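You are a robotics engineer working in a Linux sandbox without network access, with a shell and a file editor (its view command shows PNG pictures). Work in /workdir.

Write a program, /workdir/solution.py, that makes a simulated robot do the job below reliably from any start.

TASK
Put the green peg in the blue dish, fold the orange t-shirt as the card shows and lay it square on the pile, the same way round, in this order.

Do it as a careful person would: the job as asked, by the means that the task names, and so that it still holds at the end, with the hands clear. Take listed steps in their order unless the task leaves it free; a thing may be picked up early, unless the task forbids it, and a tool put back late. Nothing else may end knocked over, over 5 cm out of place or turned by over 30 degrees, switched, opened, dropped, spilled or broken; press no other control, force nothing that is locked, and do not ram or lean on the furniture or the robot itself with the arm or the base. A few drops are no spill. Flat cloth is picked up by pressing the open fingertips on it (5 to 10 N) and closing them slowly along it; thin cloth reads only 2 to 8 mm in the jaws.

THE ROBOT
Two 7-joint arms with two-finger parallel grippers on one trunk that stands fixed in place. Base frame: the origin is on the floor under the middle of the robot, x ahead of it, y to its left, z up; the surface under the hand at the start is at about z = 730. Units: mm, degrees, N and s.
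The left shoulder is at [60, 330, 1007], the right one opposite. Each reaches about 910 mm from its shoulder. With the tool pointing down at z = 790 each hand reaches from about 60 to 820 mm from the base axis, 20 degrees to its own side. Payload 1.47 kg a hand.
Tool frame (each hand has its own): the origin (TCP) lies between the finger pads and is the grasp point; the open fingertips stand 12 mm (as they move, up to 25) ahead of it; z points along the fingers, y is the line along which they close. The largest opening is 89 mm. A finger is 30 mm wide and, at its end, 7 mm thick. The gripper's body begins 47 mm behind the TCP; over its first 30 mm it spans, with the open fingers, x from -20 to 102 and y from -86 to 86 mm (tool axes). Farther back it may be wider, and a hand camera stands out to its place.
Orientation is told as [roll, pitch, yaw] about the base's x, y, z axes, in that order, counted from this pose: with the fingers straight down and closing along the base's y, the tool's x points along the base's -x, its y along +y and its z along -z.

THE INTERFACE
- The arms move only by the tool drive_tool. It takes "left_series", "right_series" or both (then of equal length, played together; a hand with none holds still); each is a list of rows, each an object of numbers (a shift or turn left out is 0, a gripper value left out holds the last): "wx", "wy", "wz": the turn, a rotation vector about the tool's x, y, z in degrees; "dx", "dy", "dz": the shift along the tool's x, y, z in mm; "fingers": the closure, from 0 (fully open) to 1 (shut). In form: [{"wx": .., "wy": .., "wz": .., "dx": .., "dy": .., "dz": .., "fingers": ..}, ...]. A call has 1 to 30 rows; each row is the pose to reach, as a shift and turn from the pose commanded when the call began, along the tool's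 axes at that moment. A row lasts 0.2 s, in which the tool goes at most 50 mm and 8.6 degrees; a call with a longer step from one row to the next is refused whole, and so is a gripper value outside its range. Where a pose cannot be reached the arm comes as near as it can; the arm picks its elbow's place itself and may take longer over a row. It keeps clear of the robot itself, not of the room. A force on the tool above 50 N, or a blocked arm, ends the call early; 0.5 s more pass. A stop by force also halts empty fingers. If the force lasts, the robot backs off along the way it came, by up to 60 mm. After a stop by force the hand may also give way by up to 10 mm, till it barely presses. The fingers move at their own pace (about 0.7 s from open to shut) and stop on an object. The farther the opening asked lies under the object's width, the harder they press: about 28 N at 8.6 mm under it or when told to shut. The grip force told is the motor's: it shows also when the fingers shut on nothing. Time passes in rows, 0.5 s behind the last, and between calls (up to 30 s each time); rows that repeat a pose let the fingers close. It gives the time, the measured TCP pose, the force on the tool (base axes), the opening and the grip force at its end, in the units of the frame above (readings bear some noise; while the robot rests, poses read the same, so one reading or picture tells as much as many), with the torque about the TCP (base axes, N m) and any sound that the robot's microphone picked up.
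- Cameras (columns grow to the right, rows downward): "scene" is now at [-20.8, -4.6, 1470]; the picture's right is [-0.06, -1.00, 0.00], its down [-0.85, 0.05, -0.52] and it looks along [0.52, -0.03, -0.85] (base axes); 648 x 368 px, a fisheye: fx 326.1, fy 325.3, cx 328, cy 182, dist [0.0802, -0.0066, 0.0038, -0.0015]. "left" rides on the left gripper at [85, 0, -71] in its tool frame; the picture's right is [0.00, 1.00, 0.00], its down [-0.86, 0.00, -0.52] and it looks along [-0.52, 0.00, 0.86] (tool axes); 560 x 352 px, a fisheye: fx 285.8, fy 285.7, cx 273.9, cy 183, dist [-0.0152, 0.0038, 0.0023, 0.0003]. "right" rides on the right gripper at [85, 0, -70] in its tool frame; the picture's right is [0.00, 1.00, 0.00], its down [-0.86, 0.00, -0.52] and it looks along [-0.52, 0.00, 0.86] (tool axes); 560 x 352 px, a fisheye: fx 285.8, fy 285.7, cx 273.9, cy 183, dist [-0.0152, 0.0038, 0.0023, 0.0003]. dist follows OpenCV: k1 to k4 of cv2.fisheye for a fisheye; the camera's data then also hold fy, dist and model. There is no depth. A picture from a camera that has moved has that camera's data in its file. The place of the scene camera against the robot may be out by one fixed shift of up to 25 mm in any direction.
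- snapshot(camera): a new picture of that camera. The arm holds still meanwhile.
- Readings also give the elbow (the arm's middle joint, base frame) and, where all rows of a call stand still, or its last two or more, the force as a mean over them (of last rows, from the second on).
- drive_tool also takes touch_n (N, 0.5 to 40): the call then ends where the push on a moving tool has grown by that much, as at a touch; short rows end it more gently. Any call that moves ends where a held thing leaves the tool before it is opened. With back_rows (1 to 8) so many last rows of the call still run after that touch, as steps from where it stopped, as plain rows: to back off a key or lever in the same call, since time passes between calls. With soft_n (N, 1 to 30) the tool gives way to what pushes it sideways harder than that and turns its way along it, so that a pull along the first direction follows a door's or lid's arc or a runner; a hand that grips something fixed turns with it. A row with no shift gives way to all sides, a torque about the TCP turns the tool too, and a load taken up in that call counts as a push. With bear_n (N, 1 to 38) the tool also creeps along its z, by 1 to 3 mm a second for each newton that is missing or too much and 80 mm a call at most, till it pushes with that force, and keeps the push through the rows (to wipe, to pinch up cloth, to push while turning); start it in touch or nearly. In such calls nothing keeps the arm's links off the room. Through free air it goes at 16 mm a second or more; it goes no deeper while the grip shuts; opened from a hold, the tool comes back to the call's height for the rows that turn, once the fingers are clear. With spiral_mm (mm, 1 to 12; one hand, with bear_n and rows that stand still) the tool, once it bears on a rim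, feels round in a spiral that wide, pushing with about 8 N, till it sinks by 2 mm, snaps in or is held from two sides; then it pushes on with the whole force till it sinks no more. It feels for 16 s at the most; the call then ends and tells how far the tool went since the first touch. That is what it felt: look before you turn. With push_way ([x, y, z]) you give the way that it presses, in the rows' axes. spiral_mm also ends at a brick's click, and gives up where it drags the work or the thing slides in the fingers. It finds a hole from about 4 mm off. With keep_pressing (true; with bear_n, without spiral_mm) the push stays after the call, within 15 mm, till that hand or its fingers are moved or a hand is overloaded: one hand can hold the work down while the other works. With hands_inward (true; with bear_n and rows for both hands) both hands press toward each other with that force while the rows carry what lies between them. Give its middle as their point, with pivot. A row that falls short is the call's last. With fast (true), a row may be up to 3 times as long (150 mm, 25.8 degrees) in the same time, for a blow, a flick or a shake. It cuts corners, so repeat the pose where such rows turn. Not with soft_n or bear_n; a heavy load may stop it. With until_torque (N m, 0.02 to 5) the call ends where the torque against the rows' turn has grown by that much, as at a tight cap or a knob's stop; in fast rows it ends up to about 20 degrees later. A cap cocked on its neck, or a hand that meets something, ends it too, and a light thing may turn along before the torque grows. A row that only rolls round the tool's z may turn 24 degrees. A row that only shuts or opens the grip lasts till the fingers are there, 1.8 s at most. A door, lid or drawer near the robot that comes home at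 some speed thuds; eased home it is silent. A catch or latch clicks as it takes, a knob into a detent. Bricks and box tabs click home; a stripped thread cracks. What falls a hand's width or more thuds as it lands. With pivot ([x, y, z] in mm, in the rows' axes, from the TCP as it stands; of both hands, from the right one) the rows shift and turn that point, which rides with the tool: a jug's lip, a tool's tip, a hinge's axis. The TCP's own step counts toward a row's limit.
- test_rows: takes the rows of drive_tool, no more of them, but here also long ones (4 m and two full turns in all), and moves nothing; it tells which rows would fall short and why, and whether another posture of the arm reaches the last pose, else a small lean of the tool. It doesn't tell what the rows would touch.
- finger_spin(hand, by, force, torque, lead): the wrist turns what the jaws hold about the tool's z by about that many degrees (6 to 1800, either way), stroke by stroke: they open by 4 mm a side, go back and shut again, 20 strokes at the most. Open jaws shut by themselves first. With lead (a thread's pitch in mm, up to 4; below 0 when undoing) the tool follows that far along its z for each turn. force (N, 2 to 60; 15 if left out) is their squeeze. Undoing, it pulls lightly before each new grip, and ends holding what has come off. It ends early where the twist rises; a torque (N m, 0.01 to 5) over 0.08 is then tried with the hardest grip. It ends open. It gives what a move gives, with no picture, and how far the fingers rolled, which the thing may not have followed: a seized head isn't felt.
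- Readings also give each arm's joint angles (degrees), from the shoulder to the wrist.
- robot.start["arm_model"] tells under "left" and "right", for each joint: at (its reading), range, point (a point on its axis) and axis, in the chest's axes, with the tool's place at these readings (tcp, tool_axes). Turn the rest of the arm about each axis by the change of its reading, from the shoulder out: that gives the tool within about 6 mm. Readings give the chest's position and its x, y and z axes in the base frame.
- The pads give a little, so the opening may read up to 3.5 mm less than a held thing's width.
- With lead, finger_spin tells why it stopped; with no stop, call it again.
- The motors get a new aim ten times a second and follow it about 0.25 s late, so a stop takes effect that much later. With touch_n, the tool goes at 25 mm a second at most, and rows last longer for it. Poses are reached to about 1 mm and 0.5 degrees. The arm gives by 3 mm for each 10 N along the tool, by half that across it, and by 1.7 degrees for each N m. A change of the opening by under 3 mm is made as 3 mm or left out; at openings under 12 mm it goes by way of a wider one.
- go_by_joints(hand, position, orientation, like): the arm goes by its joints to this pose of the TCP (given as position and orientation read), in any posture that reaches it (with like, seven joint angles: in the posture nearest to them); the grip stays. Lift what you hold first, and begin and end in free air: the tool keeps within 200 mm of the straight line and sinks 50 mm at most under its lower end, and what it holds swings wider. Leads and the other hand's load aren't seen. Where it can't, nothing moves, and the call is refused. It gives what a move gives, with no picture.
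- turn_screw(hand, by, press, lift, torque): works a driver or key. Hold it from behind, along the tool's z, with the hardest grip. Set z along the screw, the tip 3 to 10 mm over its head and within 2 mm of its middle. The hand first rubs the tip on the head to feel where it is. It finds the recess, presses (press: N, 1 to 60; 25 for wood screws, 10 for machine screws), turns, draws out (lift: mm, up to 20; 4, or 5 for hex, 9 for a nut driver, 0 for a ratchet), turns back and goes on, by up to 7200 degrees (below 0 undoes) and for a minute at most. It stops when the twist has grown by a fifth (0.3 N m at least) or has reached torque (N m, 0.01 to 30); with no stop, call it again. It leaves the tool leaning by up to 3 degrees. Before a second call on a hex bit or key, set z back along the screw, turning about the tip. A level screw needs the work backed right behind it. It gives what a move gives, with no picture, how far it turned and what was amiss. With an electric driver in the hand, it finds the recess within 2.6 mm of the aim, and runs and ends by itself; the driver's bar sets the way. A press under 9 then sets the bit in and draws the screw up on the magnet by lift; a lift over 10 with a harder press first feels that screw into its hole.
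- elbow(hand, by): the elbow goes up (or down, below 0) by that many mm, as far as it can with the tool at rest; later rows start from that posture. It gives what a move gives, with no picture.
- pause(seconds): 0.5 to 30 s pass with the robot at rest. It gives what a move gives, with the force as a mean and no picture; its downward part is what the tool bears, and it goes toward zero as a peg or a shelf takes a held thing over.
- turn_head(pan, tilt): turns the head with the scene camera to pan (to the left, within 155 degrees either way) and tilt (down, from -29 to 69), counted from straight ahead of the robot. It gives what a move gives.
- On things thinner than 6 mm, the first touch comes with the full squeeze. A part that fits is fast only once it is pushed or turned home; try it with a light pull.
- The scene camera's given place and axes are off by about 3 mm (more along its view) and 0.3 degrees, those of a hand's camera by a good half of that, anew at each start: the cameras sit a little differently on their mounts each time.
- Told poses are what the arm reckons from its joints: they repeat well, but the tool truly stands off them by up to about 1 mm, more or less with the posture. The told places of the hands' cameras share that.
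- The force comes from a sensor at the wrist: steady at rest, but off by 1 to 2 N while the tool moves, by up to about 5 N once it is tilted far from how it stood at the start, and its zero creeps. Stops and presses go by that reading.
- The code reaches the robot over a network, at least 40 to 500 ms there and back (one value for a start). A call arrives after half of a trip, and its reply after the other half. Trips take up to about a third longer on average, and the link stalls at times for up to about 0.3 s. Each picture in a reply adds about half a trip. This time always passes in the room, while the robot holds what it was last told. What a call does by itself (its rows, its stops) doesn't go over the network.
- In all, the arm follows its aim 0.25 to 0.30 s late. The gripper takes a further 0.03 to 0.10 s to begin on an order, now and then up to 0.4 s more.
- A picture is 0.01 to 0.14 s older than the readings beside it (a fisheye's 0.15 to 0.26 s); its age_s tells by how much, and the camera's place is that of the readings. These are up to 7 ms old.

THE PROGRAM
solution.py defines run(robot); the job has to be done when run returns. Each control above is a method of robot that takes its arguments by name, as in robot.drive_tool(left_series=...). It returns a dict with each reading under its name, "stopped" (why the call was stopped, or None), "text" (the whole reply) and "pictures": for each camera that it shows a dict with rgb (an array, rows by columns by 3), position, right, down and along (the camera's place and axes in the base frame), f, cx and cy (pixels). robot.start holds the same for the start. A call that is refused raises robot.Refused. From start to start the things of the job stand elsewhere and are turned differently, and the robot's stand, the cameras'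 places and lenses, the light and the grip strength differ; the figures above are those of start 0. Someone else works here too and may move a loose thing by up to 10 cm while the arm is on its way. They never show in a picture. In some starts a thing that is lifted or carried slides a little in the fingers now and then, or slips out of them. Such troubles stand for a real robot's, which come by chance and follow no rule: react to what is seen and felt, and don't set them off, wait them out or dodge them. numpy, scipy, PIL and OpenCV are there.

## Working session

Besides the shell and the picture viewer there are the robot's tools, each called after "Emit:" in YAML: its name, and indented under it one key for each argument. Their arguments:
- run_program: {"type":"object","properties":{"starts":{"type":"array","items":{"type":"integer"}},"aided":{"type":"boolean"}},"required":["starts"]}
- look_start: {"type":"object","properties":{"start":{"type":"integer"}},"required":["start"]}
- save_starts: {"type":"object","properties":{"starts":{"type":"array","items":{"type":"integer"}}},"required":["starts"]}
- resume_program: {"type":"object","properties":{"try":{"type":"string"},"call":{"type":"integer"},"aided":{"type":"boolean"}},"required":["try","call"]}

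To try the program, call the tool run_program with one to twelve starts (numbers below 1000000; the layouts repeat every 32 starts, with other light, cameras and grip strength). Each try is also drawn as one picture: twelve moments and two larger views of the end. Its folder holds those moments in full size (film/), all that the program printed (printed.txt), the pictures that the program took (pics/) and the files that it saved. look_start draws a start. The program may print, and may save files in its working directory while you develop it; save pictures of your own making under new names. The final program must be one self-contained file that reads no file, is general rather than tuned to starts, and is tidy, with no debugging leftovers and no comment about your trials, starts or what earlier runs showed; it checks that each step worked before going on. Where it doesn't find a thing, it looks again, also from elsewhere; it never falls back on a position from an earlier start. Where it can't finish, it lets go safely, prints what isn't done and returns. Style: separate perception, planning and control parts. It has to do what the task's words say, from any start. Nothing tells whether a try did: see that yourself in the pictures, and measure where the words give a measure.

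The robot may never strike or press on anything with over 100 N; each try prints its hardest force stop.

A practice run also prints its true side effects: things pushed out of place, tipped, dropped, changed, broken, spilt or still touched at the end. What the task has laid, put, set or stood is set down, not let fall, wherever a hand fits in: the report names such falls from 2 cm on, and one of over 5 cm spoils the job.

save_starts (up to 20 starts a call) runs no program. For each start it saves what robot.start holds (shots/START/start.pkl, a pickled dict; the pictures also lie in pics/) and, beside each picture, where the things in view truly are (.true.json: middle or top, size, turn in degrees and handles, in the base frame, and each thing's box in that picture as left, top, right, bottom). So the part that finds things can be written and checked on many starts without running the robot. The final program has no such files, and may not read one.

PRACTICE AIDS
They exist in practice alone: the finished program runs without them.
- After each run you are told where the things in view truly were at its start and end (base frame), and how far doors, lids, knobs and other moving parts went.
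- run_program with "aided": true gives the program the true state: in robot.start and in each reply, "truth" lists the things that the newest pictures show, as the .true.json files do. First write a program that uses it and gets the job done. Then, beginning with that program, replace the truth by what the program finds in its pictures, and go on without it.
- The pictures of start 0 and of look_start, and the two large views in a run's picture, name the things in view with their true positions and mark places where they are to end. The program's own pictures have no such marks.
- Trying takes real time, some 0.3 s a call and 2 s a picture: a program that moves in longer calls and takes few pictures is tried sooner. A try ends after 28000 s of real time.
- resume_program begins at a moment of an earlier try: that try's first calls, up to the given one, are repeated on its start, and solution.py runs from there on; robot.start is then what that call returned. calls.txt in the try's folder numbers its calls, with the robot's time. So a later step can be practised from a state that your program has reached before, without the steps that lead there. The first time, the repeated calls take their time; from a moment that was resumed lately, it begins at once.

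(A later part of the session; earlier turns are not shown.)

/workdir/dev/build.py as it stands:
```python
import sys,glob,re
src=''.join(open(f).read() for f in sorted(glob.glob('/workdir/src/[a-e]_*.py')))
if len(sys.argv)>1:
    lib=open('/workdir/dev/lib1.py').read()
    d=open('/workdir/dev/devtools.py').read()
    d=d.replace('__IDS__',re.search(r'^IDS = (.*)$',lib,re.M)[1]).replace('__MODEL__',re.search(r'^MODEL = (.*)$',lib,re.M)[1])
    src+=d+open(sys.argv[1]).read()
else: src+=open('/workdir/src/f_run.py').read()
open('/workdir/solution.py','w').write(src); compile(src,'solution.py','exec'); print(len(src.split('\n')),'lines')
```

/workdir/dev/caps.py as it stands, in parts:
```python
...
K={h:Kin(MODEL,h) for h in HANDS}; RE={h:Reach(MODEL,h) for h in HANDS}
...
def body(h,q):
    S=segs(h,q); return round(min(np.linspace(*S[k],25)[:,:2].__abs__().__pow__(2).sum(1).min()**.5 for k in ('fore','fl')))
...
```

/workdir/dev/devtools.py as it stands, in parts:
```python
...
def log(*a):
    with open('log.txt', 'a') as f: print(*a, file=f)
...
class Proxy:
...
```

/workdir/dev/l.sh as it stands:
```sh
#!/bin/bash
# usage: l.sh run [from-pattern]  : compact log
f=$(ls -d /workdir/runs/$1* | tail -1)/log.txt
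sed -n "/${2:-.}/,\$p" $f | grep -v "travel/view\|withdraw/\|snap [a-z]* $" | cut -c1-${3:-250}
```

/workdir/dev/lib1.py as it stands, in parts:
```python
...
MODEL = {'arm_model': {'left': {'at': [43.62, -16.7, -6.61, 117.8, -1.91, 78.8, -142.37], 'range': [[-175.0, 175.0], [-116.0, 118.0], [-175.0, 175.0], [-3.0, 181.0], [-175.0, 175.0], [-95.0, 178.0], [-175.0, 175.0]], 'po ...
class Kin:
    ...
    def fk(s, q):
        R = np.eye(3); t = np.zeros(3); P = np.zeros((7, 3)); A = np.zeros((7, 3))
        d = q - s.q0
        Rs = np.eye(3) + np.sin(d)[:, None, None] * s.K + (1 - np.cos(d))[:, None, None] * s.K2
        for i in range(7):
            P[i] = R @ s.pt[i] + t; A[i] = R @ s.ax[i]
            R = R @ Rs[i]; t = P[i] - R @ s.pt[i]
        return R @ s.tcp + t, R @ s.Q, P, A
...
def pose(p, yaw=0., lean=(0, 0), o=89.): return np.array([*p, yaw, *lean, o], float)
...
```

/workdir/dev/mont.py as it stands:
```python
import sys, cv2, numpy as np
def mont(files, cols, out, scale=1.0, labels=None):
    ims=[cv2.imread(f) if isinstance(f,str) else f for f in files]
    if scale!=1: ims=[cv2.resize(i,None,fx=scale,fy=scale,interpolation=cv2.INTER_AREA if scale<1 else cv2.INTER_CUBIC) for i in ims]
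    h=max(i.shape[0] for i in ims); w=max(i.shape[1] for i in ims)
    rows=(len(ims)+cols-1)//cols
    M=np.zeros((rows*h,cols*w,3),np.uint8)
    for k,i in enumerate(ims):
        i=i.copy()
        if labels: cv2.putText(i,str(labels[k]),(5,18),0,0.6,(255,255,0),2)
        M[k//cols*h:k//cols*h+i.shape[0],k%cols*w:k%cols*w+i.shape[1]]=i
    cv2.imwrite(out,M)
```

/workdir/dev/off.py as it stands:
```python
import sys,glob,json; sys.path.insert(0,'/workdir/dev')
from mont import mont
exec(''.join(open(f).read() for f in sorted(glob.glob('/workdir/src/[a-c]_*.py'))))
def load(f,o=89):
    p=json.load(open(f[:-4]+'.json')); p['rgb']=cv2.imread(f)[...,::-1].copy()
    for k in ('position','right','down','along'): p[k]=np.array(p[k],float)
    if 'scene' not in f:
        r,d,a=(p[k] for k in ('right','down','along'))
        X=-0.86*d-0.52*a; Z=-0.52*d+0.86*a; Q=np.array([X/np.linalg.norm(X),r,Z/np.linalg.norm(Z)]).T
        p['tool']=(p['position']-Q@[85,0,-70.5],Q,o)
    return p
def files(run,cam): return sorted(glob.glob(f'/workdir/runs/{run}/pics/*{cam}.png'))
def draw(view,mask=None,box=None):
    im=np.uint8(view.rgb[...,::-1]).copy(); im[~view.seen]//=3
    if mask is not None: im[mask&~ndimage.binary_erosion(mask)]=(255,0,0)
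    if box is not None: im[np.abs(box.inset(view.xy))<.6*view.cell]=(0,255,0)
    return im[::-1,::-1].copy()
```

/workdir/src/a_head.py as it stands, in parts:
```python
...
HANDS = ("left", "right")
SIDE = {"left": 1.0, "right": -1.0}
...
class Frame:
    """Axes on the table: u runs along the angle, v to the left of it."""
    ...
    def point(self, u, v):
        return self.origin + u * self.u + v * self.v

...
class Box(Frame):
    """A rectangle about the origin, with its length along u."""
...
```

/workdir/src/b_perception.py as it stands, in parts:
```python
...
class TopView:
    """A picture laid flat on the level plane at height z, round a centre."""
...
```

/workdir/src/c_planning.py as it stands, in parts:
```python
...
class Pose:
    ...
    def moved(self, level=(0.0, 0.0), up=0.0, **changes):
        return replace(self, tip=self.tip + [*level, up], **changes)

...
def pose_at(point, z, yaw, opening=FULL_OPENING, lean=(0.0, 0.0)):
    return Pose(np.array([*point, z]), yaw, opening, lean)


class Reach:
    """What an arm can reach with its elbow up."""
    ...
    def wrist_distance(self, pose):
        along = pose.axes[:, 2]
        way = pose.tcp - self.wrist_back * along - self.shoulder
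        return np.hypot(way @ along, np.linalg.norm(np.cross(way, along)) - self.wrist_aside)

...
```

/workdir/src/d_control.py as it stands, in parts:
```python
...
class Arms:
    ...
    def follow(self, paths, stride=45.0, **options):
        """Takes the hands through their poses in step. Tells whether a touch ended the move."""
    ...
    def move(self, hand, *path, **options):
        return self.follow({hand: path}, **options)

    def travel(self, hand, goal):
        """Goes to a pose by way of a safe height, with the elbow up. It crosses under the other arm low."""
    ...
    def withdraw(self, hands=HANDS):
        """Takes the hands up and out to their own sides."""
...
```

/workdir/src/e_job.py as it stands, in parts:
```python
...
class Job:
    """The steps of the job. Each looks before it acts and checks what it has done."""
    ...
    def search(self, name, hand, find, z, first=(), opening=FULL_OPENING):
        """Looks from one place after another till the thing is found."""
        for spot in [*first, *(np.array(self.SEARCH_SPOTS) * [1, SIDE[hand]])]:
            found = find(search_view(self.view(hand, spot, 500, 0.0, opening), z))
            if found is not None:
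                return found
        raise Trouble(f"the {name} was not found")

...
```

View /workdir/dev/m1.png

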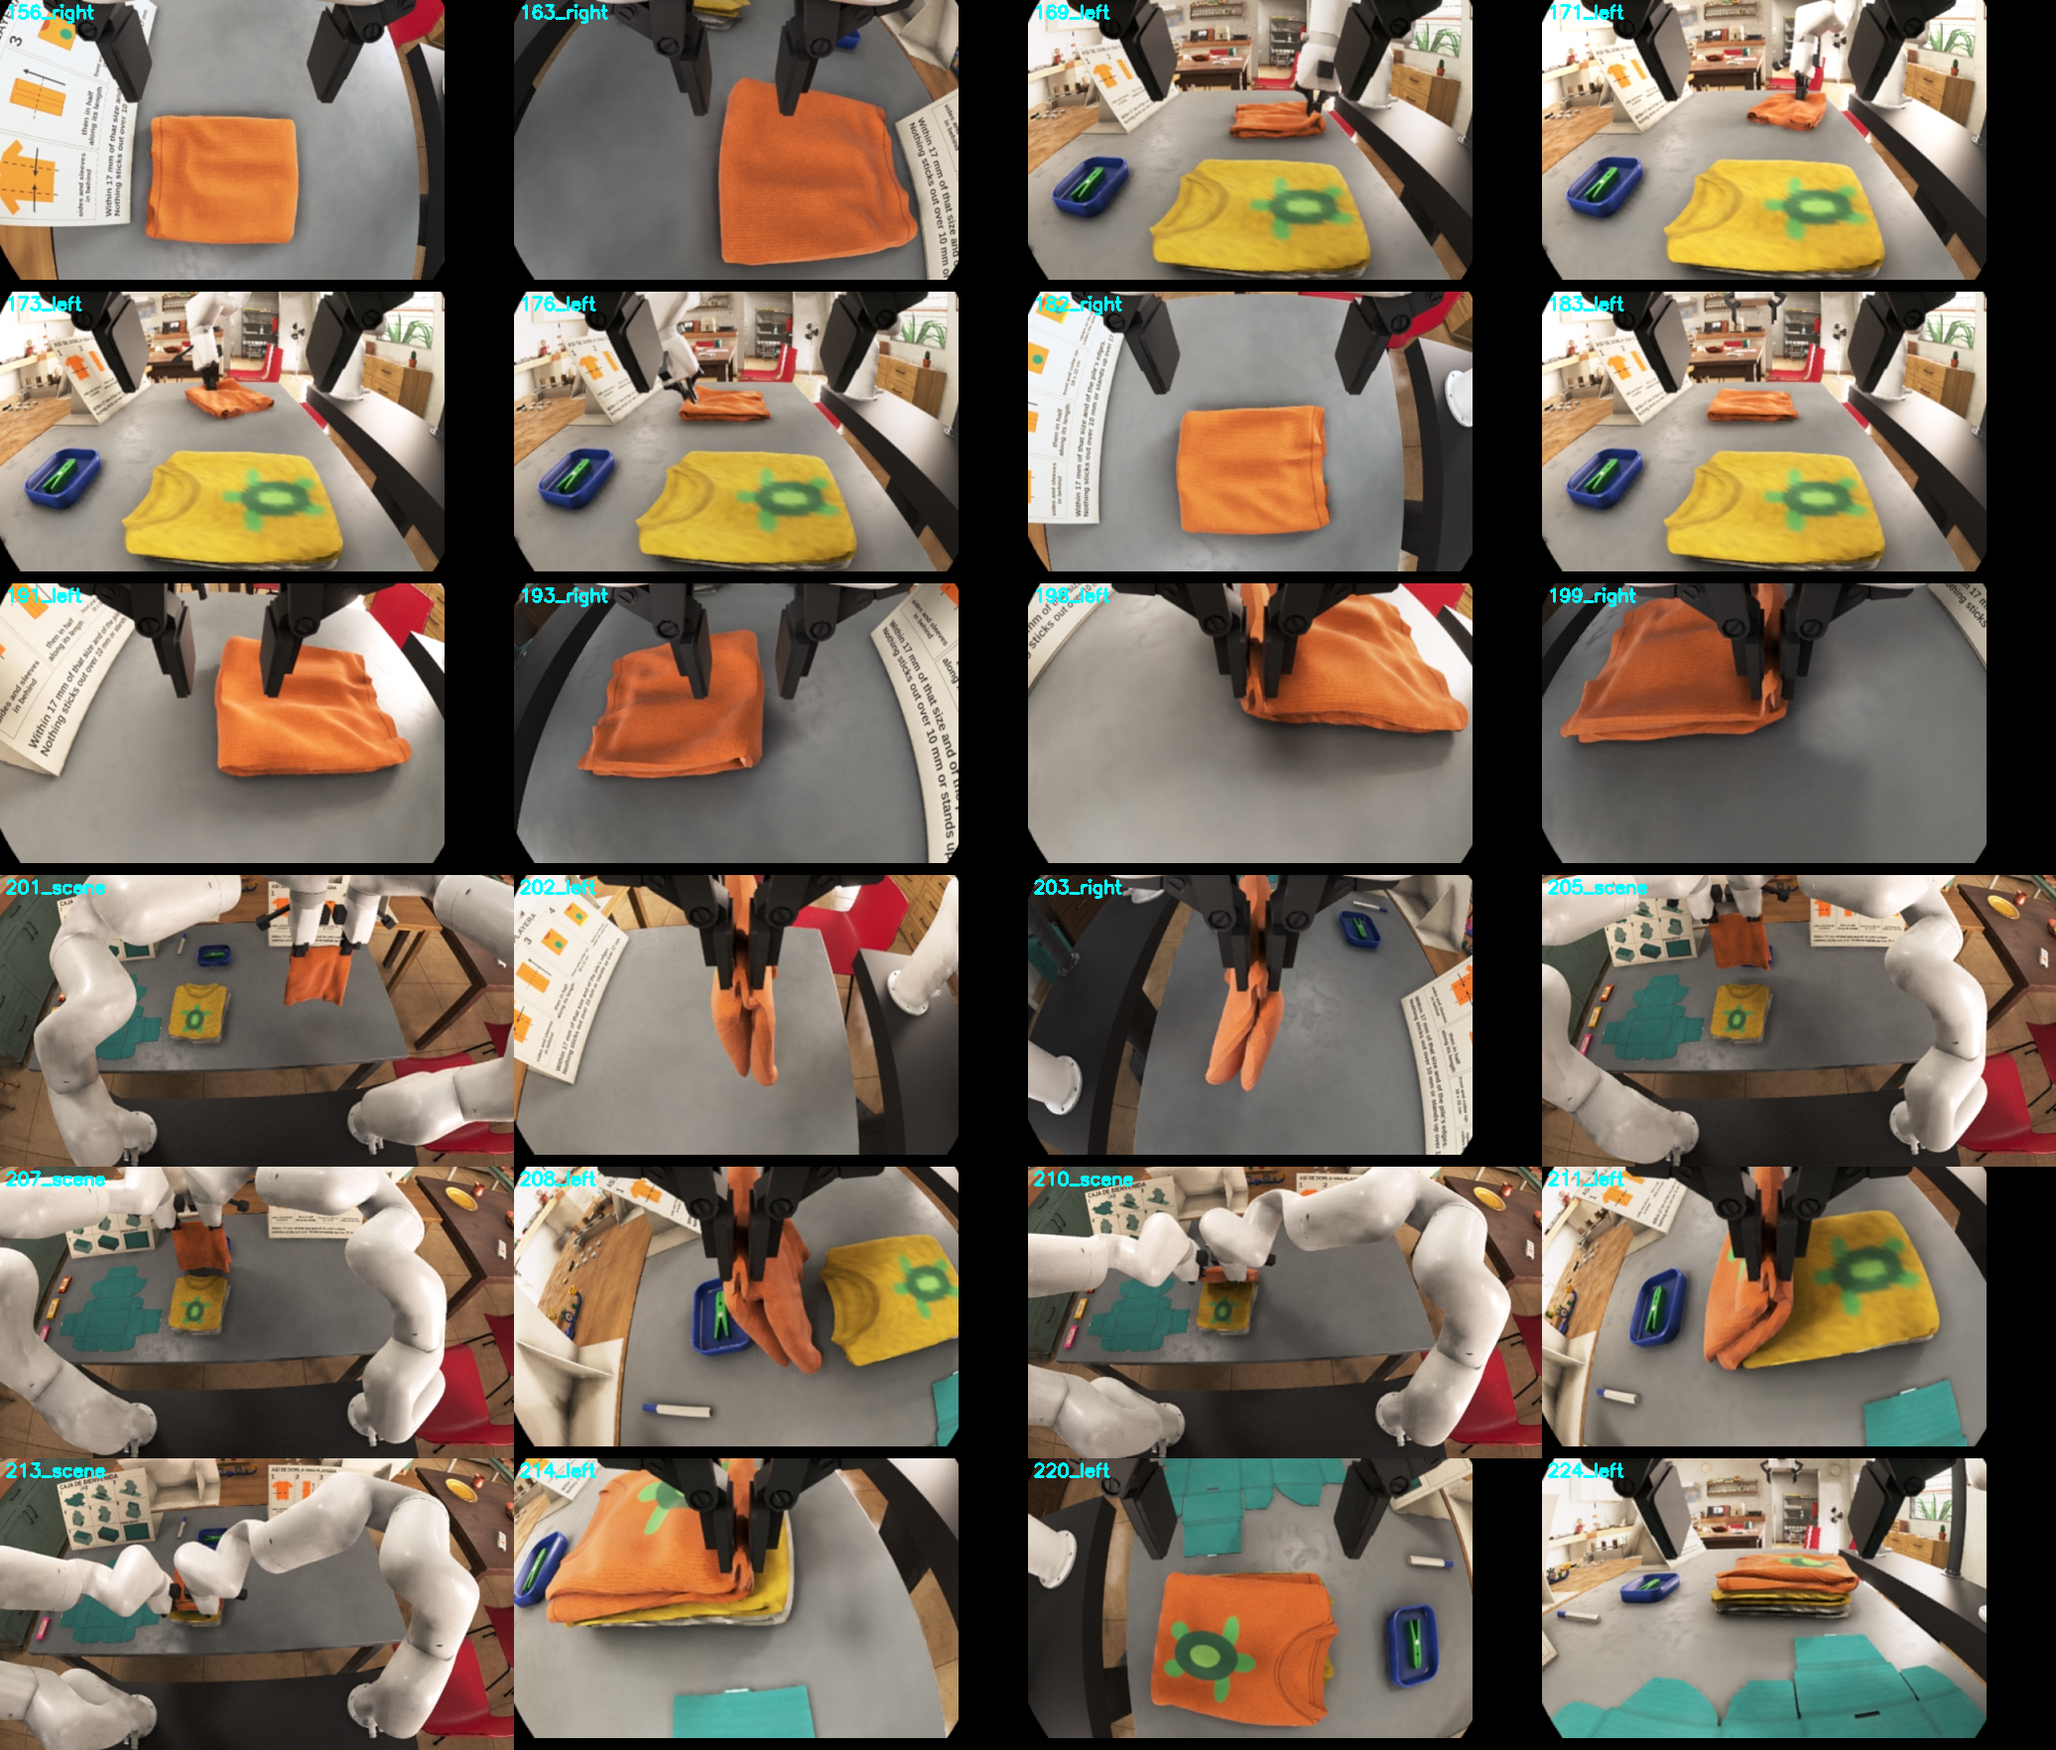

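```bash
cd /workdir && cat > dev/t4.py <<'E'
exec(open('/workdir/dev/off.py').read())
f=files('012_start0','left')
p=load(f[-2]); pile=Box(np.array([465.4,161.8]),-3.7,223,180); true=Box(np.array([465,165.]),-5,229,189)
ims=[]
v=TopView(p,pile.origin,170,790,cell=.5); im=draw(v,None,true); ims.append(im)
s=cv2.imread(f[-1]); s=cv2.rotate(s,cv2.ROTATE_180)[90:200,160:400]; ims.append(cv2.resize(s,None,fx=4,fy=4,interpolation=cv2.INTER_CUBIC))
H=max(i.shape[0] for i in ims); cv2.imwrite('dev/m1.png',np.hstack([np.pad(i,((0,H-i.shape[0]),(0,0),(0,0))) for i in ims]))
E
python3 dev/t4.py
```

```text
(no output)
```

View /workdir/dev/m1.png

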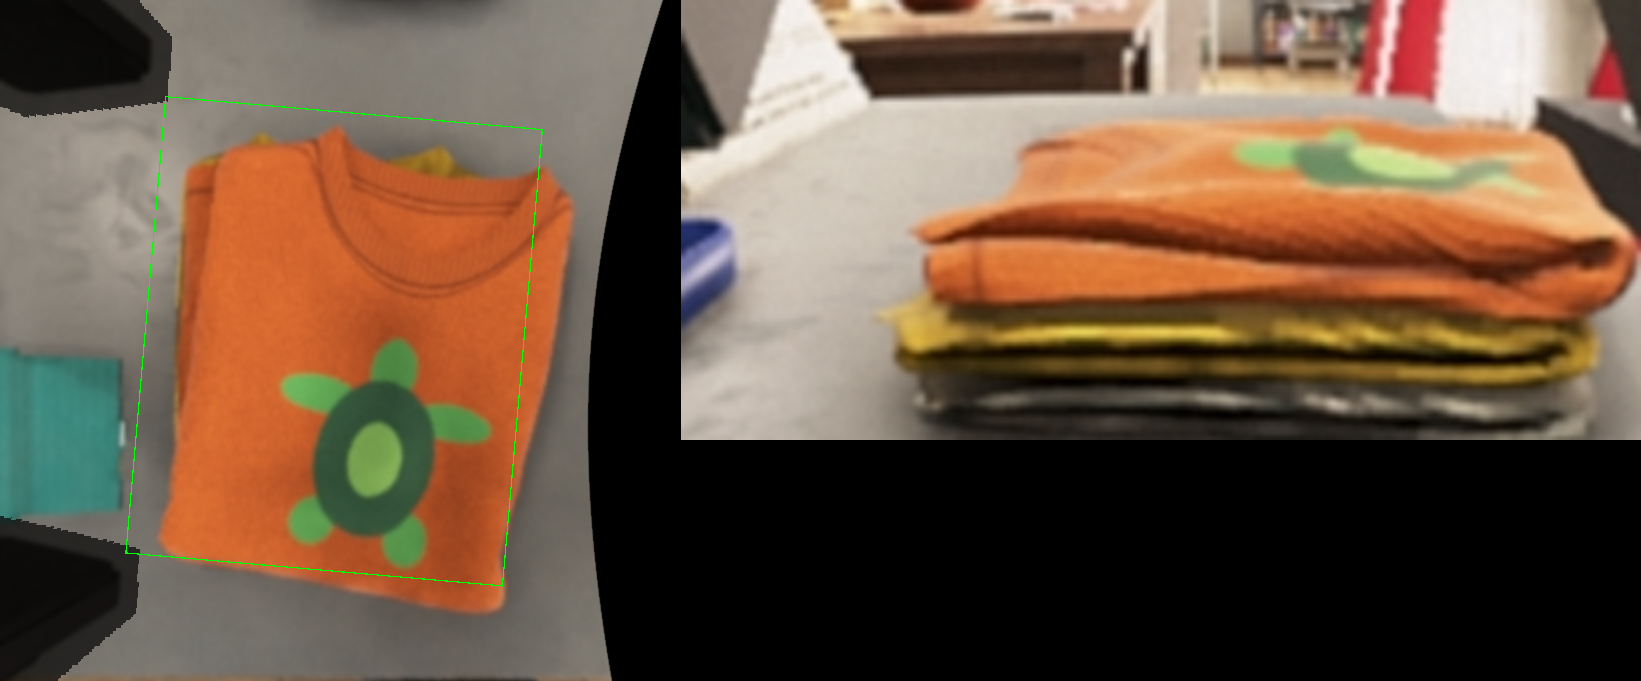

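View /workdir/runs/012_start0/film.png

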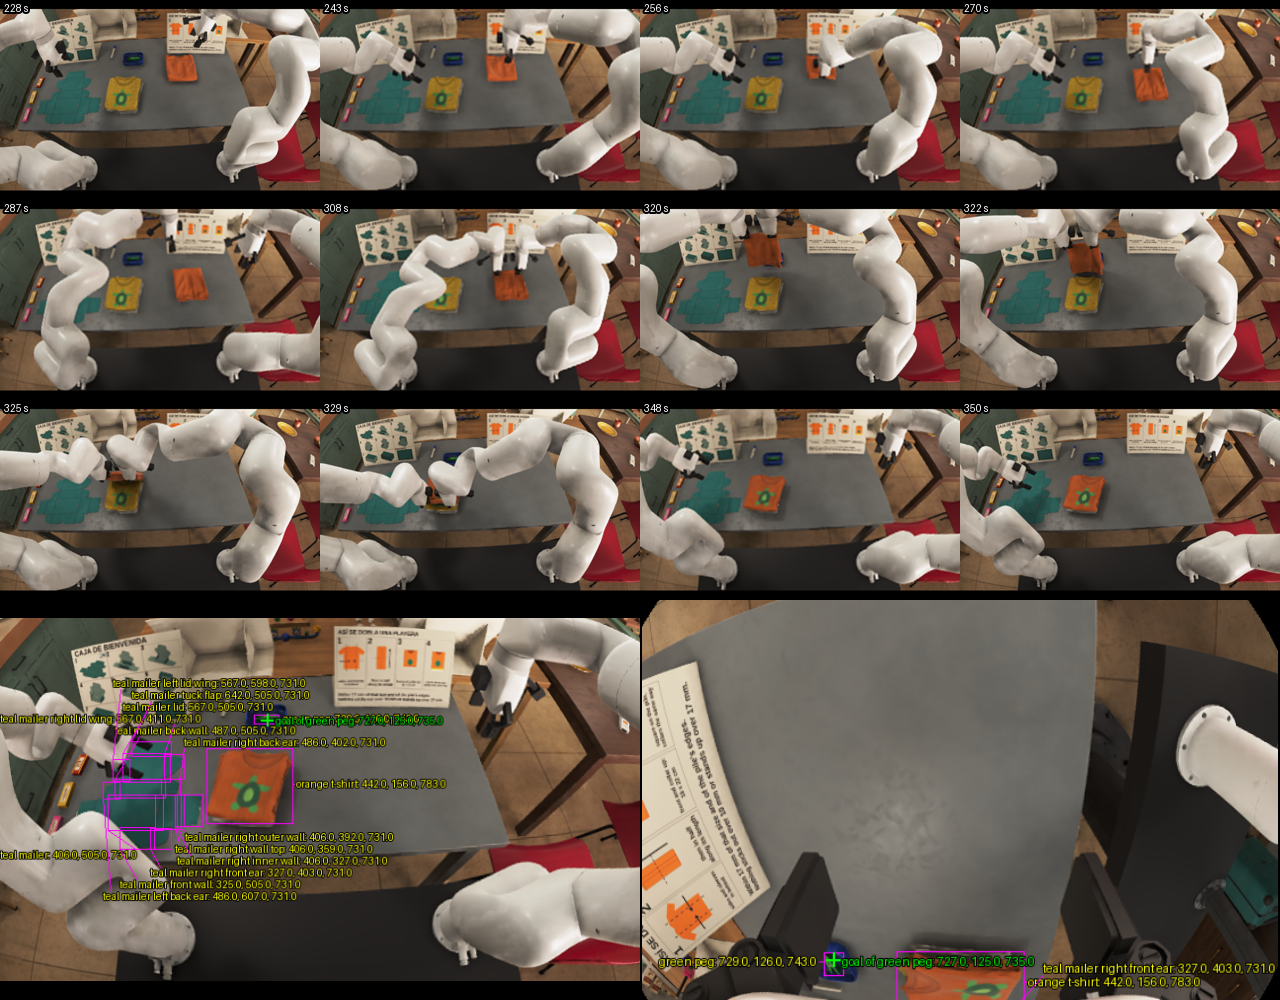

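```bash
cd /workdir && for s in 0 2 7; do echo "## $s"; grep -n "=====\|measure_shirt\|find_edge\|own_" runs/009_start$s/log.txt | sed -n '/fold_left/,$p' | sed 's/^[0-9]*://' | cut -c1-200; done; ls runs/009_start0/pics/*png | xargs -n1 basename | tr '\n' ' '
```

```text
## 0
===== fold_left_side
   > measure_shirt Shirt [302.0, -217.0] a0.0 L426 left[165, 165]..[87, -411] right[-165, -165]..[-207, -271] tips[303, 169][334, -259] sh0 
   > measure_shirt Shirt [301.0, -218.9] a-0.0 L435 left[166, 166]..[207, 247] right[-166, -166]..[-208, -252] tips[336, 258][335, -259] sh0 
   > find_edge [637.0, 45.0] from [637.0, 39.0]
   > find_edge [323.1, -50.9] from [323.1, -52.9]
71 snap scene cent[535,-155,737] top_800 own_[[307,-324,732],[308,-21,762],[650,73,788],[653,-405,732]] lies1.0 neck[736,-151,732]
73 snap scene cent[534,-193,735] top_766 own_[[307,-325,732],[308,-124,749],[651,-219,749],[653,-405,732]] lies0.76 neck[736,-151,732]
75 snap scene cent[534,-194,734] top_754 own_[[307,-325,732],[306,-132,741],[639,-248,743],[653,-405,732]] lies0.76 neck[736,-151,732]
===== fold_right_side
   > measure_shirt Shirt [301.0, -199.8] a-0.4 L446 left[127, 124]..[122, 119] right[-127, -124]..[-167, -202] tips[90, 127][338, -213] sh1 
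   > find_edge [637.5, -410.0] from [637.5, -415.1]
   > find_edge [322.1, -326.1] from [322.1, -327.1]
94 snap scene cent[534,-167,737] top_763 own_[[309,-201,746],[305,-133,741],[638,-243,747],[658,-136,754]] lies0.51 neck[735,-153,732]
96 snap scene cent[534,-167,737] top_754 own_[[310,-197,740],[305,-133,741],[638,-243,747],[651,-125,747]] lies0.51 neck[735,-153,732]
===== fold_in_half
   > measure_shirt Shirt [299.6, -159.6] a-0.8 L448 left[91, 90]..[88, 86] right[-91, -90]..[-89, -88] tips[108, 91][154, -92] sh436 
   > find_edge [300.4, -92.4] from [300.5, -92.4]
   > find_edge [307.5, -227.0] from [298.6, -226.9]
115 snap scene cent[627,-169,744] top_786 own_[[694,-203,773],[716,-134,784],[637,-245,743],[650,-124,744]] lies0.24 neck[734,-154,732]
117 snap scene cent[629,-170,742] top_772 own_[[747,-210,735],[749,-144,732],[637,-245,743],[649,-124,744]] lies0.25 neck[733,-154,732]
## 2
===== fold_left_side
   > measure_shirt Shirt [736.3, -114.0] an edge of the cloth is not in view 
   > measure_shirt Shirt [302.1, -114.6] a-0.1 L444 left[167, 167]..[213, 246] right[-167, -167]..[216, 240] tips[337, 261][107, -167] sh220 
   > measure_shirt Shirt [301.3, -114.1] a-0.2 L439 left[167, 167]..[209, 250] right[-167, -167]..[-207, -258] tips[338, 260][338, -260] sh0 
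   > find_edge [639.6, 144.2] from [639.6, 145.2]
   > find_edge [323.8, 53.1] from [323.8, 53.1]
79 snap scene cent[535,-151,735] top_772 own_[[303,-279,732],[307,-71,746],[648,-163,755],[650,-366,732]] lies0.78 neck[737,-114,732]
81 snap scene cent[534,-152,734] top_752 own_[[303,-279,732],[307,-89,744],[643,-195,745],[650,-366,732]] lies0.78 neck[737,-114,732]
===== fold_right_side
   > measure_shirt Shirt [301.0, -152.9] a-0.6 L438 left[126, 125]..[151, -251] right[-126, -125]..[-164, -215] tips[131, 127][339, -216] sh0 
   > find_edge [637.3, -371.7] from [637.3, -372.7]
   > find_edge [321.7, -279.1] from [321.7, -279.1]
100 snap scene cent[534,-121,737] top_762 own_[[307,-156,747],[307,-90,744],[643,-193,746],[656,-79,753]] lies0.51 neck[736,-115,732]
102 snap scene cent[534,-121,737] top_755 own_[[307,-144,741],[307,-90,744],[643,-193,745],[647,-66,751]] lies0.51 neck[736,-115,732]
===== fold_in_half
   > measure_shirt Shirt [300.0, -114.8] a-0.2 L452 left[89, 87]..[86, 82] right[-89, -87]..[-88, -87] tips[127, 89][215, -89] sh440 
   > find_edge [302.2, -49.7] from [300.2, -49.7]
   > find_edge [303.7, -180.0] from [299.8, -180.0]
121 snap scene cent[628,-123,744] top_784 own_[[729,-152,771],[705,-83,784],[644,-194,742],[646,-62,744]] lies0.24 neck[735,-114,732]
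123 snap scene cent[629,-123,743] top_773 own_[[744,-145,733],[750,-89,736],[643,-194,743],[646,-62,745]] lies0.24 neck[735,-113,732]
## 7
===== fold_left_side
   > measure_shirt Shirt [252.0, -265.0] a-0.0 L450 left[167, 167]..[214, 253] right[-167, -167]..[-216, -225] tips[336, 259][336, -259] sh436 
   > measure_shirt Shirt [251.0, -265.2] a-0.1 L438 left[167, 167]..[209, 250] right[-167, -167]..[-208, -254] tips[338, 259][337, -261] sh0 
   > find_edge [589.0, -7.8] from [589.0, -6.0]
   > find_edge [273.1, -98.0] from [273.1, -98.0]
67 snap scene cent[488,-176,737] top_800 own_[[260,-347,732],[260,-41,765],[599,48,790],[609,-424,732]] lies1.0 neck[689,-169,732]
69 snap scene cent[487,-213,735] top_761 own_[[260,-347,732],[261,-143,753],[599,-230,750],[609,-424,732]] lies0.76 neck[689,-169,732]
71 snap scene cent[487,-214,734] top_753 own_[[260,-347,732],[259,-161,742],[588,-257,743],[609,-424,732]] lies0.76 neck[689,-169,732]
===== fold_right_side
   > measure_shirt Shirt [253.0, -219.5] a0.6 L434 left[128, 125]..[125, 118] right[-128, -125]..[-158, -246] tips[99, 128][342, -215] sh-1 
   > find_edge [597.0, -432.4] from [597.0, -431.4]
   > find_edge [276.3, -346.4] from [276.3, -347.4]
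90 snap scene cent[486,-185,738] top_766 own_[[264,-217,746],[259,-165,742],[589,-257,744],[611,-137,757]] lies0.49 neck[688,-171,732]
92 snap scene cent[486,-185,737] top_753 own_[[264,-204,740],[259,-165,742],[589,-257,744],[607,-127,748]] lies0.49 neck[688,-171,732]
===== fold_in_half
   > measure_shirt Shirt [251.5, -182.0] a0.2 L453 left[88, 87]..[87, 82] right[-88, -87]..[-87, -88] tips[136, 88][218, -89] sh441 
   > find_edge [253.3, -117.7] from [251.3, -117.7]
   > find_edge [257.7, -246.2] from [251.7, -246.3]
111 snap scene cent[580,-187,743] top_776 own_[[656,-216,776],[658,-154,768],[580,-262,741],[599,-128,742]] lies0.23 neck[678,-175,732]
113 snap scene cent[582,-187,742] top_767 own_[[708,-205,732],[710,-152,738],[580,-262,741],[599,-128,743]] lies0.25 neck[678,-175,732]
000_left.png 000_right.png 000_scene.png 006_left.png 011_left.png 016_left.png 021_left.png 026_left.png 032_left.png 037_left.png 045_left.png 055_left.png 062_right.png 066_right.png 071_right.png 081_left.png 083_right.png 089_scene.png 091_scene.png 093_scene.png 099_right.png 108_right.png 110_left.png 116_scene.png 118_scene.png 124_right.png 133_left.png 135_right.png 141_scene.png 143_scene.png 149_right.png 
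```

```bash
cd /workdir && for s in 0 2 7; do echo "## $s"; bash dev/l.sh 009_start$s fold_left 250 | grep "pinch\|fold_left_side \|turn_over\|=====\|fold_left_side/" | sed 's/ w=[0-9]*//; s/\/take_cloth//; s/\/fold_[a-z_]*//'; done; python3 - <<'E'
import re
lib=open('/workdir/dev/lib1.py').read()
exec(re.search(r'^MODEL = .*$',lib,re.M)[0])
print(MODEL['arm_model']['right']['range'])
E
```

```text
## 0
===== fold_left_side
67 pinch t=105.2 | L [636.3,33.7,733.0] ln[0,-2] F[0,0,0] o31.7 g0 J[26,49,1,81,1,50,26] | R [323.0,-62.4,733.5] ln[0,-2] F[0,0,0] o32.4 g0 J[44,9,1,147,-4,26,-130]
68 pinch t=112.6 | L [639.0,19.3,731.4] ln[0,-3] F[0,1,6] o2.9 g4 J[27,50,1,78,2,50,26] | R [324.1,-74.6,731.6] ln[0,-2] F[0,1,6] o3.6 g6 J[43,8,1,149,-4,24,-132]
69 pinch t=113.6 | L [637.3,19.1,742.3] ln[0,-2] F[0,0,0] o2.9 g4 J[27,49,1,78,2,52,26] | R [322.5,-76.9,743.7] ln[0,-2] F[0,0,0] o3.6 g5 J[43,5,2,149,-4,27,-132]
70 fold_left_side/_run_code t=115.4 | L [636.3,73.4,787.9] ln[0,-2] F[0,0,0] o2.9 g5 J[22,40,1,86,2,53,22] | R [323.0,-22.7,759.3] ln[0,-2] F[0,0,0] o3.6 g5 J[46,9,4,141,-4,32,-127]
72 turn_over t=120.6 | L [637.4,-218.9,745.5] ln[14,-13] F[0,1,1] o2.9 g4 J[43,69,1,48,-2,43,44] | R [322.9,-123.3,745.6] ln[-4,27] F[0,0,0] o3.2 g5 J[-72,39,76,162,-47,15,-132]
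74 turn_over t=124.0 | L [637.3,-254.5,793.7] ln[19,-17] F[1,0,1] o18.0 g0 J[45,67,1,47,-2,40,47] | R [322.9,-158.6,795.8] ln[-5,26] F[0,0,0] o18.4 g0 J[-95,49,97,162,-41,36,-138]
===== fold_right_side
90 pinch t=155.9 | L [322.0,-315.7,734.5] ln[0,2] F[0,0,0] o32.4 g0 J[67,65,3,51,-4,67,-111] | R [636.9,-398.9,733.6] ln[0,2] F[0,0,0] o31.7 g0 J[-10,37,3,100,0,42,-8]
91 pinch t=163.4 | L [323.0,-302.5,731.4] ln[0,2] F[1,-1,5] o2.9 g4 J[66,60,4,59,-5,62,-111] | R [639.1,-384.9,731.6] ln[0,2] F[0,0,6] o2.9 g5 J[-9,38,3,101,1,42,-6]
92 pinch t=164.4 | L [322.9,-300.3,741.7] ln[0,2] F[0,0,0] o2.9 g4 J[66,59,4,59,-5,64,-111] | R [637.1,-383.8,742.9] ln[0,2] F[0,0,0] o2.9 g4 J[-9,36,3,101,1,43,-6]
93 turn_over t=168.7 | L [325.2,-200.7,744.6] ln[-1,-30] F[1,1,0] o2.9 g4 J[30,35,32,124,16,1,-143] | R [644.3,-136.6,751.1] ln[0,-20] F[0,0,0] o2.9 g4 J[25,49,0,77,-20,65,36]
95 turn_over t=171.4 | L [326.8,-163.8,793.9] ln[-1,-30] F[1,0,0] o18.0 g0 J[19,24,41,131,22,6,-148] | R [645.0,-100.6,801.2] ln[0,-20] F[0,0,0] o17.6 g0 J[28,49,1,68,-19,74,36]
===== fold_in_half
111 pinch t=205.6 | L [313.7,-93.6,735.4] ln[4,0] F[0,0,1] o36.7 g0 J[70,23,-10,126,1,29,150] | R [321.3,-226.7,735.5] ln[-3,-3] F[0,0,2] o37.1 g1 J[18,-5,4,164,-2,25,115]
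112 pinch t=209.3 | L [331.4,-94.5,733.2] ln[4,0] F[-1,-1,6] o3.6 g28 J[68,25,-9,124,2,29,147] | R [338.3,-226.8,733.6] ln[1,-1] F[0,1,6] o4.3 g28 J[17,-4,4,165,-4,18,115]
113 pinch t=210.3 | L [331.3,-92.3,745.3] ln[4,0] F[0,0,0] o3.6 g28 J[68,23,-10,124,1,32,147] | R [336.8,-227.4,746.7] ln[1,-1] F[0,0,0] o4.3 g28 J[17,-8,4,165,-2,22,114]
114 turn_over t=214.1 | L [705.5,-96.7,755.4] ln[12,-8] F[1,0,0] o3.6 g28 J[38,68,-10,47,11,52,119] | R [697.5,-231.7,755.2] ln[-14,1] F[0,0,0] o4.3 g28 J[9,64,-2,47,5,82,97]
116 turn_over t=217.5 | L [741.3,-97.6,804.8] ln[18,-12] F[1,0,1] o17.6 g0 J[37,64,-10,48,12,46,117] | R [733.1,-232.5,805.7] ln[-6,2] F[0,0,0] o18.4 g0 J[8,60,-2,47,5,79,96]
## 2
===== fold_left_side
75 pinch t=129.9 | L [640.5,133.6,733.7] ln[0,-2] F[0,0,0] o31.7 g0 J[16,42,3,92,0,45,18] | R [323.4,41.7,733.3] ln[0,-2] F[0,0,0] o31.7 g0 J[47,20,8,130,-8,32,-119]
76 pinch t=137.3 | L [641.4,117.6,731.5] ln[0,-2] F[0,0,6] o2.9 g6 J[17,43,3,91,0,45,19] | R [324.4,28.9,731.5] ln[0,-2] F[0,0,6] o3.2 g7 J[46,19,8,132,-8,31,-120]
77 pinch t=138.5 | L [639.3,118.5,742.6] ln[0,-2] F[0,0,0] o2.9 g6 J[17,42,3,91,0,46,19] | R [323.2,26.5,744.6] ln[0,-2] F[0,0,0] o3.2 g7 J[45,17,8,132,-7,33,-121]
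78 turn_over t=143.4 | L [638.7,-165.0,746.9] ln[8,-7] F[0,0,0] o2.9 g6 J[39,68,4,47,-4,54,42] | R [323.5,-70.2,744.7] ln[0,30] F[0,0,1] o3.2 g6 J[-52,32,66,161,-44,-1,-127]
80 turn_over t=147.0 | L [638.2,-199.2,794.4] ln[13,-11] F[0,0,0] o17.6 g0 J[41,63,3,49,-4,50,44] | R [323.2,-106.0,794.9] ln[-3,27] F[0,0,0] o18.0 g0 J[-83,42,95,162,-40,24,-131]
===== fold_right_side
96 pinch t=181.0 | L [321.5,-268.1,733.5] ln[0,2] F[0,0,0] o32.4 g0 J[68,52,-2,74,1,56,-114] | R [637.0,-360.5,733.3] ln[0,2] F[0,0,0] o32.0 g0 J[-4,37,0,102,3,42,-5]
97 pinch t=188.5 | L [322.7,-255.0,731.5] ln[0,2] F[-1,0,6] o2.9 g6 J[68,50,-2,79,0,54,-115] | R [639.3,-346.2,731.4] ln[1,2] F[0,0,6] o2.9 g7 J[-3,37,1,102,3,41,-4]
98 pinch t=189.7 | L [322.2,-252.7,741.9] ln[0,2] F[0,0,0] o2.9 g6 J[68,48,-2,79,0,55,-115] | R [637.0,-346.0,742.5] ln[0,2] F[0,0,0] o2.9 g7 J[-3,36,1,102,3,42,-4]
99 turn_over t=193.4 | L [324.7,-156.1,745.3] ln[-1,-30] F[0,0,0] o2.9 g6 J[23,31,38,130,37,0,-164] | R [644.3,-77.4,752.1] ln[-1,-20] F[0,0,0] o2.9 g7 J[31,56,-2,64,-16,72,37]
101 turn_over t=196.3 | L [325.8,-120.3,795.5] ln[-1,-30] F[0,0,0] o17.6 g0 J[4,22,53,139,25,5,-154] | R [645.4,-41.8,803.5] ln[-1,-20] F[0,-1,1] o17.6 g0 J[33,58,-1,51,-16,82,37]
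===== fold_in_half
117 pinch t=230.2 | L [316.1,-50.4,735.0] ln[4,0] F[0,0,1] o37.1 g0 J[42,19,14,133,-17,27,160] | R [317.3,-179.6,735.1] ln[1,-2] F[0,0,1] o37.1 g0 J[25,-4,6,164,-4,20,125]
118 pinch t=237.8 | L [333.0,-52.0,733.3] ln[4,0] F[-2,0,6] o4.7 g8 J[42,21,13,131,-17,28,159] | R [334.2,-179.0,733.7] ln[4,0] F[-1,1,6] o6.8 g15 J[24,-2,5,164,-8,15,126]
119 pinch t=238.9 | L [333.3,-49.9,746.5] ln[4,0] F[0,0,0] o4.0 g6 J[41,18,14,131,-16,30,157] | R [333.8,-179.9,746.8] ln[4,0] F[0,0,1] o6.1 g12 J[24,-6,5,164,-5,18,124]
120 turn_over t=243.3 | L [706.9,-51.9,754.1] ln[8,-5] F[0,0,0] o4.0 g6 J[27,66,7,49,-7,57,123] | R [706.7,-182.6,754.8] ln[-10,2] F[0,0,1] o5.0 g28 J[12,64,-3,47,7,78,99]
122 turn_over t=246.8 | L [742.6,-51.3,803.5] ln[14,-8] F[0,0,0] o18.0 g0 J[26,64,7,46,-7,54,121] | R [741.7,-183.1,803.1] ln[-3,4] F[0,0,1] o18.0 g0 J[12,60,-3,48,7,74,98]
## 7
===== fold_left_side
63 pinch t=105.3 | L [589.6,-18.8,734.8] ln[0,-2] F[0,0,0] o31.7 g0 J[32,45,1,86,2,47,32] | R [272.4,-108.9,733.5] ln[0,-2] F[0,0,0] o31.7 g0 J[46,-1,0,161,-4,22,-130]
64 pinch t=112.8 | L [590.4,-35.1,731.6] ln[0,-2] F[0,1,6] o3.2 g6 J[33,47,1,84,1,48,33] | R [273.8,-122.0,731.7] ln[0,-2] F[0,0,6] o2.9 g6 J[45,-2,0,162,-5,21,-131]
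65 pinch t=113.8 | L [588.7,-34.0,742.7] ln[0,-2] F[0,0,0] o3.2 g6 J[33,46,1,84,1,49,33] | R [272.5,-123.7,744.4] ln[0,-2] F[0,0,0] o2.9 g6 J[45,-6,0,163,-4,25,-132]
66 fold_left_side/_run_code t=116.6 | L [588.9,48.0,786.8] ln[0,-2] F[0,0,0] o3.2 g5 J[27,34,1,96,2,49,26] | R [273.2,-42.1,760.0] ln[0,-2] F[0,0,0] o2.9 g6 J[49,2,5,150,-3,30,-124]
68 turn_over t=120.6 | L [589.3,-230.6,745.2] ln[9,-9] F[0,0,0] o3.2 g6 J[46,69,2,46,-2,53,47] | R [273.1,-140.9,745.1] ln[-13,18] F[0,0,1] o2.9 g6 J[93,-13,-67,164,23,27,-175]
70 turn_over t=123.4 | L [588.6,-267.4,796.0] ln[13,-15] F[0,0,0] o18.0 g0 J[48,65,1,48,-2,48,49] | R [272.7,-177.1,794.8] ln[-14,18] F[0,0,1] o18.0 g0 J[67,-29,-54,165,-3,42,-159]
===== fold_right_side
86 pinch t=154.9 | L [275.9,-335.9,732.9] ln[0,2] F[0,0,0] o31.7 g0 J[69,67,7,47,-7,69,-104] | R [596.0,-421.2,733.5] ln[0,2] F[0,0,0] o32.0 g0 J[-15,32,5,111,-1,38,-11]
87 pinch t=162.3 | L [276.4,-322.8,731.9] ln[0,2] F[0,0,6] o2.3 g12 J[68,62,7,57,-8,64,-104] | R [598.4,-407.5,731.7] ln[0,2] F[0,-1,6] o2.9 g8 J[-14,32,5,111,-1,37,-9]
88 pinch t=163.5 | L [276.3,-320.4,742.6] ln[0,2] F[0,0,0] o2.3 g12 J[68,60,7,57,-8,65,-104] | R [595.8,-406.6,743.2] ln[0,2] F[0,0,0] o2.9 g7 J[-14,30,5,111,-1,39,-9]
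89 turn_over t=167.1 | L [277.8,-216.7,745.9] ln[0,-30] F[0,0,0] o2.3 g12 J[37,34,29,127,6,-3,-127] | R [600.2,-138.0,753.2] ln[0,-20] F[0,0,-1] o2.9 g7 J[22,41,6,91,-25,60,41]
91 turn_over t=169.9 | L [277.3,-180.2,794.7] ln[0,-30] F[0,0,0] o17.6 g0 J[23,23,42,135,8,1,-129] | R [601.1,-102.5,804.0] ln[0,-20] F[0,1,-1] o17.6 g0 J[24,40,7,84,-23,69,40]
===== fold_in_half
107 pinch t=203.3 | L [266.6,-118.0,735.2] ln[4,0] F[0,0,1] o36.7 g0 J[50,24,16,124,-20,32,172] | R [273.8,-245.4,737.1] ln[-11,-6] F[1,0,6] o37.6 g1 J[19,-8,4,165,-1,36,114]
108 pinch t=210.9 | L [284.6,-120.3,734.0] ln[4,-1] F[0,-1,6] o4.9 g28 J[49,26,16,123,-20,31,169] | R [285.0,-246.2,735.3] ln[-10,-5] F[-1,1,6] o3.2 g4 J[18,-7,3,165,-1,33,111]
109 pinch t=211.9 | L [284.2,-117.6,746.1] ln[4,0] F[0,0,0] o4.3 g28 J[48,24,16,123,-18,33,168] | R [285.5,-246.4,749.4] ln[-10,-5] F[0,1,0] o3.2 g4 J[18,-11,3,165,0,37,111]
110 turn_over t=216.5 | L [658.8,-115.6,753.1] ln[6,-5] F[0,-1,0] o4.3 g28 J[33,66,9,48,-10,59,130] | R [657.6,-247.2,755.0] ln[-20,0] F[0,1,0] o3.2 g4 J[8,60,-3,54,5,85,95]
112 turn_over t=219.8 | L [694.2,-115.2,802.6] ln[12,-9] F[0,0,0] o17.6 g0 J[30,63,12,48,-12,55,130] | R [694.0,-247.5,803.9] ln[-14,1] F[0,0,0] o18.0 g0 J[8,60,-3,46,5,88,94]
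[[-175.0, 175.0], [-116.0, 118.0], [-175.0, 175.0], [-3.0, 181.0], [-175.0, 175.0], [-95.0, 178.0], [-175.0, 175.0]]
```

```bash
cd /workdir && cat > dev/t5.py <<'E'
exec(open('/workdir/dev/caps.py').read().split("if __name__")[0])
for j4 in (150,160,165,170,175,178,181):
    x,R,P,A=K['right'].fk(np.radians([0,0,0,j4,0,30,0])); print(j4, round(np.linalg.norm(P[5]-P[0])))
for p in (pose_at((270,-245),738,-270,lean=(7,0)),pose_at((320,-229),738,-270,lean=(7,0)),pose_at((273,-141),745,0,lean=(0,0)),pose_at((273,-180),745,0,lean=(0,0))): print(round(RE['right'].wrist_distance(p)))
print(body('right',[127,62,-64,115,6,24,173]))
E
python3 dev/t5.py
cat > dev/x5.py <<'E'
def run(robot):
    P = Proxy(robot); job = Job(P); arms = job.arms
    Reach.reaches = lambda s, p: s.wrist_distance(p) <= s.span - 12
    def attempt(f):
        try: f()
        except (Trouble, robot.Refused) as e: log('TROUBLE', e)
    def a():
        arms.withdraw()
        p = pose_at((270, -245), 760, -270, 37., (7, 0))
        arms.travel('right', p.moved(up=75)); arms.move('right', p); arms.move('right', p.moved((17, 0)))
        arms.travel('left', p.moved((0, 128), up=75, yaw=270)); arms.move('left', p.moved((0, 128), yaw=270)); P.snapshot(camera='scene')
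        arms.follow({h: [arms.pose[h].moved((200, 0), 170, lean=(0, 0)), arms.pose[h].moved((390, 0), 10, lean=(0, 0))] for h in HANDS})
    def b(x, y, ang):
        pile = Frame(np.array([x, y], float), ang)
        arms.withdraw()
        for h in HANDS: arms.travel(h, pose_at((460, -200 + 64 * SIDE[h]), 990, 270 * SIDE[h], 0.))
        def both(*rows): return {h: [pose_at(pile.point(u, 64 * SIDE[h]), 790 + z, pile.angle + 270 * SIDE[h], 0., lean * pile.u) for u, z, lean in rows] for h in HANDS}
        log('== pile', x, y, ang)
        arms.follow(both((135, 200, 10), (135, 160, 10)))
        arms.follow(both((20, 100, 5), (-80, 20, 0)))
        arms.follow(both((-105, 40, 0))); P.snapshot(camera='scene')
    attempt(a)
    for q in ((383, 289, 1), (513, 279, 22), (380, 141, 16), (449, 189, 28), (465, 264, -15)): attempt(lambda: b(*q))
E
python3 dev/build.py dev/x5.py
```

```text
150 293
160 242
165 217
170 191
175 165
178 149
181 134
121
173
209
185
28
853 lines
```

Emit:
run_program:
  starts: [7]

```text
start 7: the program ran to its end; ended at 134 s after 55 calls; force stops 0; side effects: none; picture: runs/013_start7/film.png
truly, at the start (base frame, mm): green peg middle [403.0, -17.0, 738.0], turned 1.0 degrees; kid dish top [677.0, 75.0, 735.0], turned -90.0 degrees; orange t-shirt middle [486.0, -265.0, 732.0], its own corners (two of the hem, then the upper outer ends) [[255.0, -432.0, 732.0], [255.0, -99.0, 732.0], [601.0, -13.0, 733.0], [601.0, -517.0, 733.0]], the middle of its top edge [689.0, -265.0, 732.0], 100% lying open; folded t-shirt middle [412.0, 143.0, 761.0], turned -101.0 degrees; folded t-shirt middle [409.0, 131.0, 740.0], turned -103.0 degrees; folding card middle [808.0, -358.0, 845.0], turned -89.0 degrees; teal mailer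 right inner wall middle [356.0, 277.0, 731.0], turned to -0.0 degrees (shut 90.0, open 0.0); teal mailer right wall top middle [356.0, 309.0, 731.0], turned to -0.0 degrees (shut 90.0, open 0.0); blue dish middle [677.0, 75.0, 744.0], turned -90.0 degrees
truly, at the end (base frame, mm): green peg middle [403.0, -17.0, 738.0], turned 1.0 degrees; kid dish top [677.0, 75.0, 735.0], turned -90.0 degrees; orange t-shirt middle [486.0, -265.0, 732.0], its own corners (two of the hem, then the upper outer ends) [[255.0, -432.0, 732.0], [255.0, -99.0, 732.0], [601.0, -13.0, 733.0], [601.0, -517.0, 733.0]], the middle of its top edge [689.0, -265.0, 732.0], 100% lying open; teal mailer right outer wall middle [356.0, 342.0, 731.0], turned to -0.0 degrees (shut 90.0, open 0.0); teal mailer right inner wall middle [356.0, 277.0, 731.0], turned to -0.0 degrees (shut 90.0, open 0.0); teal mailer right wall top middle [356.0, 309.0, 731.0], turned to -0.0 degrees (shut 90.0, open 0.0); teal mailer right back ear middle [436.0, 353.0, 731.0], turned to 0.0 degrees (shut 90.0, open 0.0); folded t-shirt middle [412.0, 143.0, 761.0], turned -101.0 degrees; folded t-shirt middle [409.0, 131.0, 740.0], turned -103.0 degrees; teal mailer right front ear middle [276.0, 353.0, 731.0], turned to -0.0 degrees (shut 90.0, open 0.0); teal mailer middle [356.0, 455.0, 731.0], turned -90.0 degrees; teal mailer back wall middle [437.0, 455.0, 731.0], turned to -0.0 degrees (shut 90.0, open 0.0); teal mailer right lid wing middle [517.0, 362.0, 731.0], turned to 0.0 degrees (shut 90.0, open 0.0); teal mailer front wall middle [275.0, 455.0, 731.0], turned to 0.0 degrees (shut 90.0, open 0.0); teal mailer lid middle [516.0, 455.0, 731.0], turned to -0.0 degrees (shut 90.0, open 0.0); teal mailer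 left back ear middle [436.0, 557.0, 731.0], turned to 0.0 degrees (shut 90.0, open 0.0)
truly, parts that move: teal mailer right inner wall turns from 90 (shut) to 0 (open) degrees: -0 at the start, -0 to -0 on the way, -0 at the end; teal mailer right wall top turns from 90 (shut) to 0 (open) degrees: -0 at the start, -0 to -0 on the way, -0 at the end; teal mailer right back ear turns from 90 (shut) to 0 (open) degrees: 0 at the start, 0 to 0 on the way, 0 at the end; teal mailer back wall turns from 90 (shut) to 0 (open) degrees: -0 at the start, -0 to -0 on the way, -0 at the end; teal mailer right outer wall turns from 90 (shut) to 0 (open) degrees: -0 at the start, -0 to -0 on the way, -0 at the end; teal mailer right lid wing turns from 90 (shut) to 0 (open) degrees: 0 at the start, 0 to 0 on the way, 0 at the end; teal mailer lid turns from 90 (shut) to 0 (open) degrees: -0 at the start, -0 to -0 on the way, -0 at the end; teal mailer right front ear turns from 90 (shut) to 0 (open) degrees: -0 at the start, -0 to -0 on the way, -0 at the end
```

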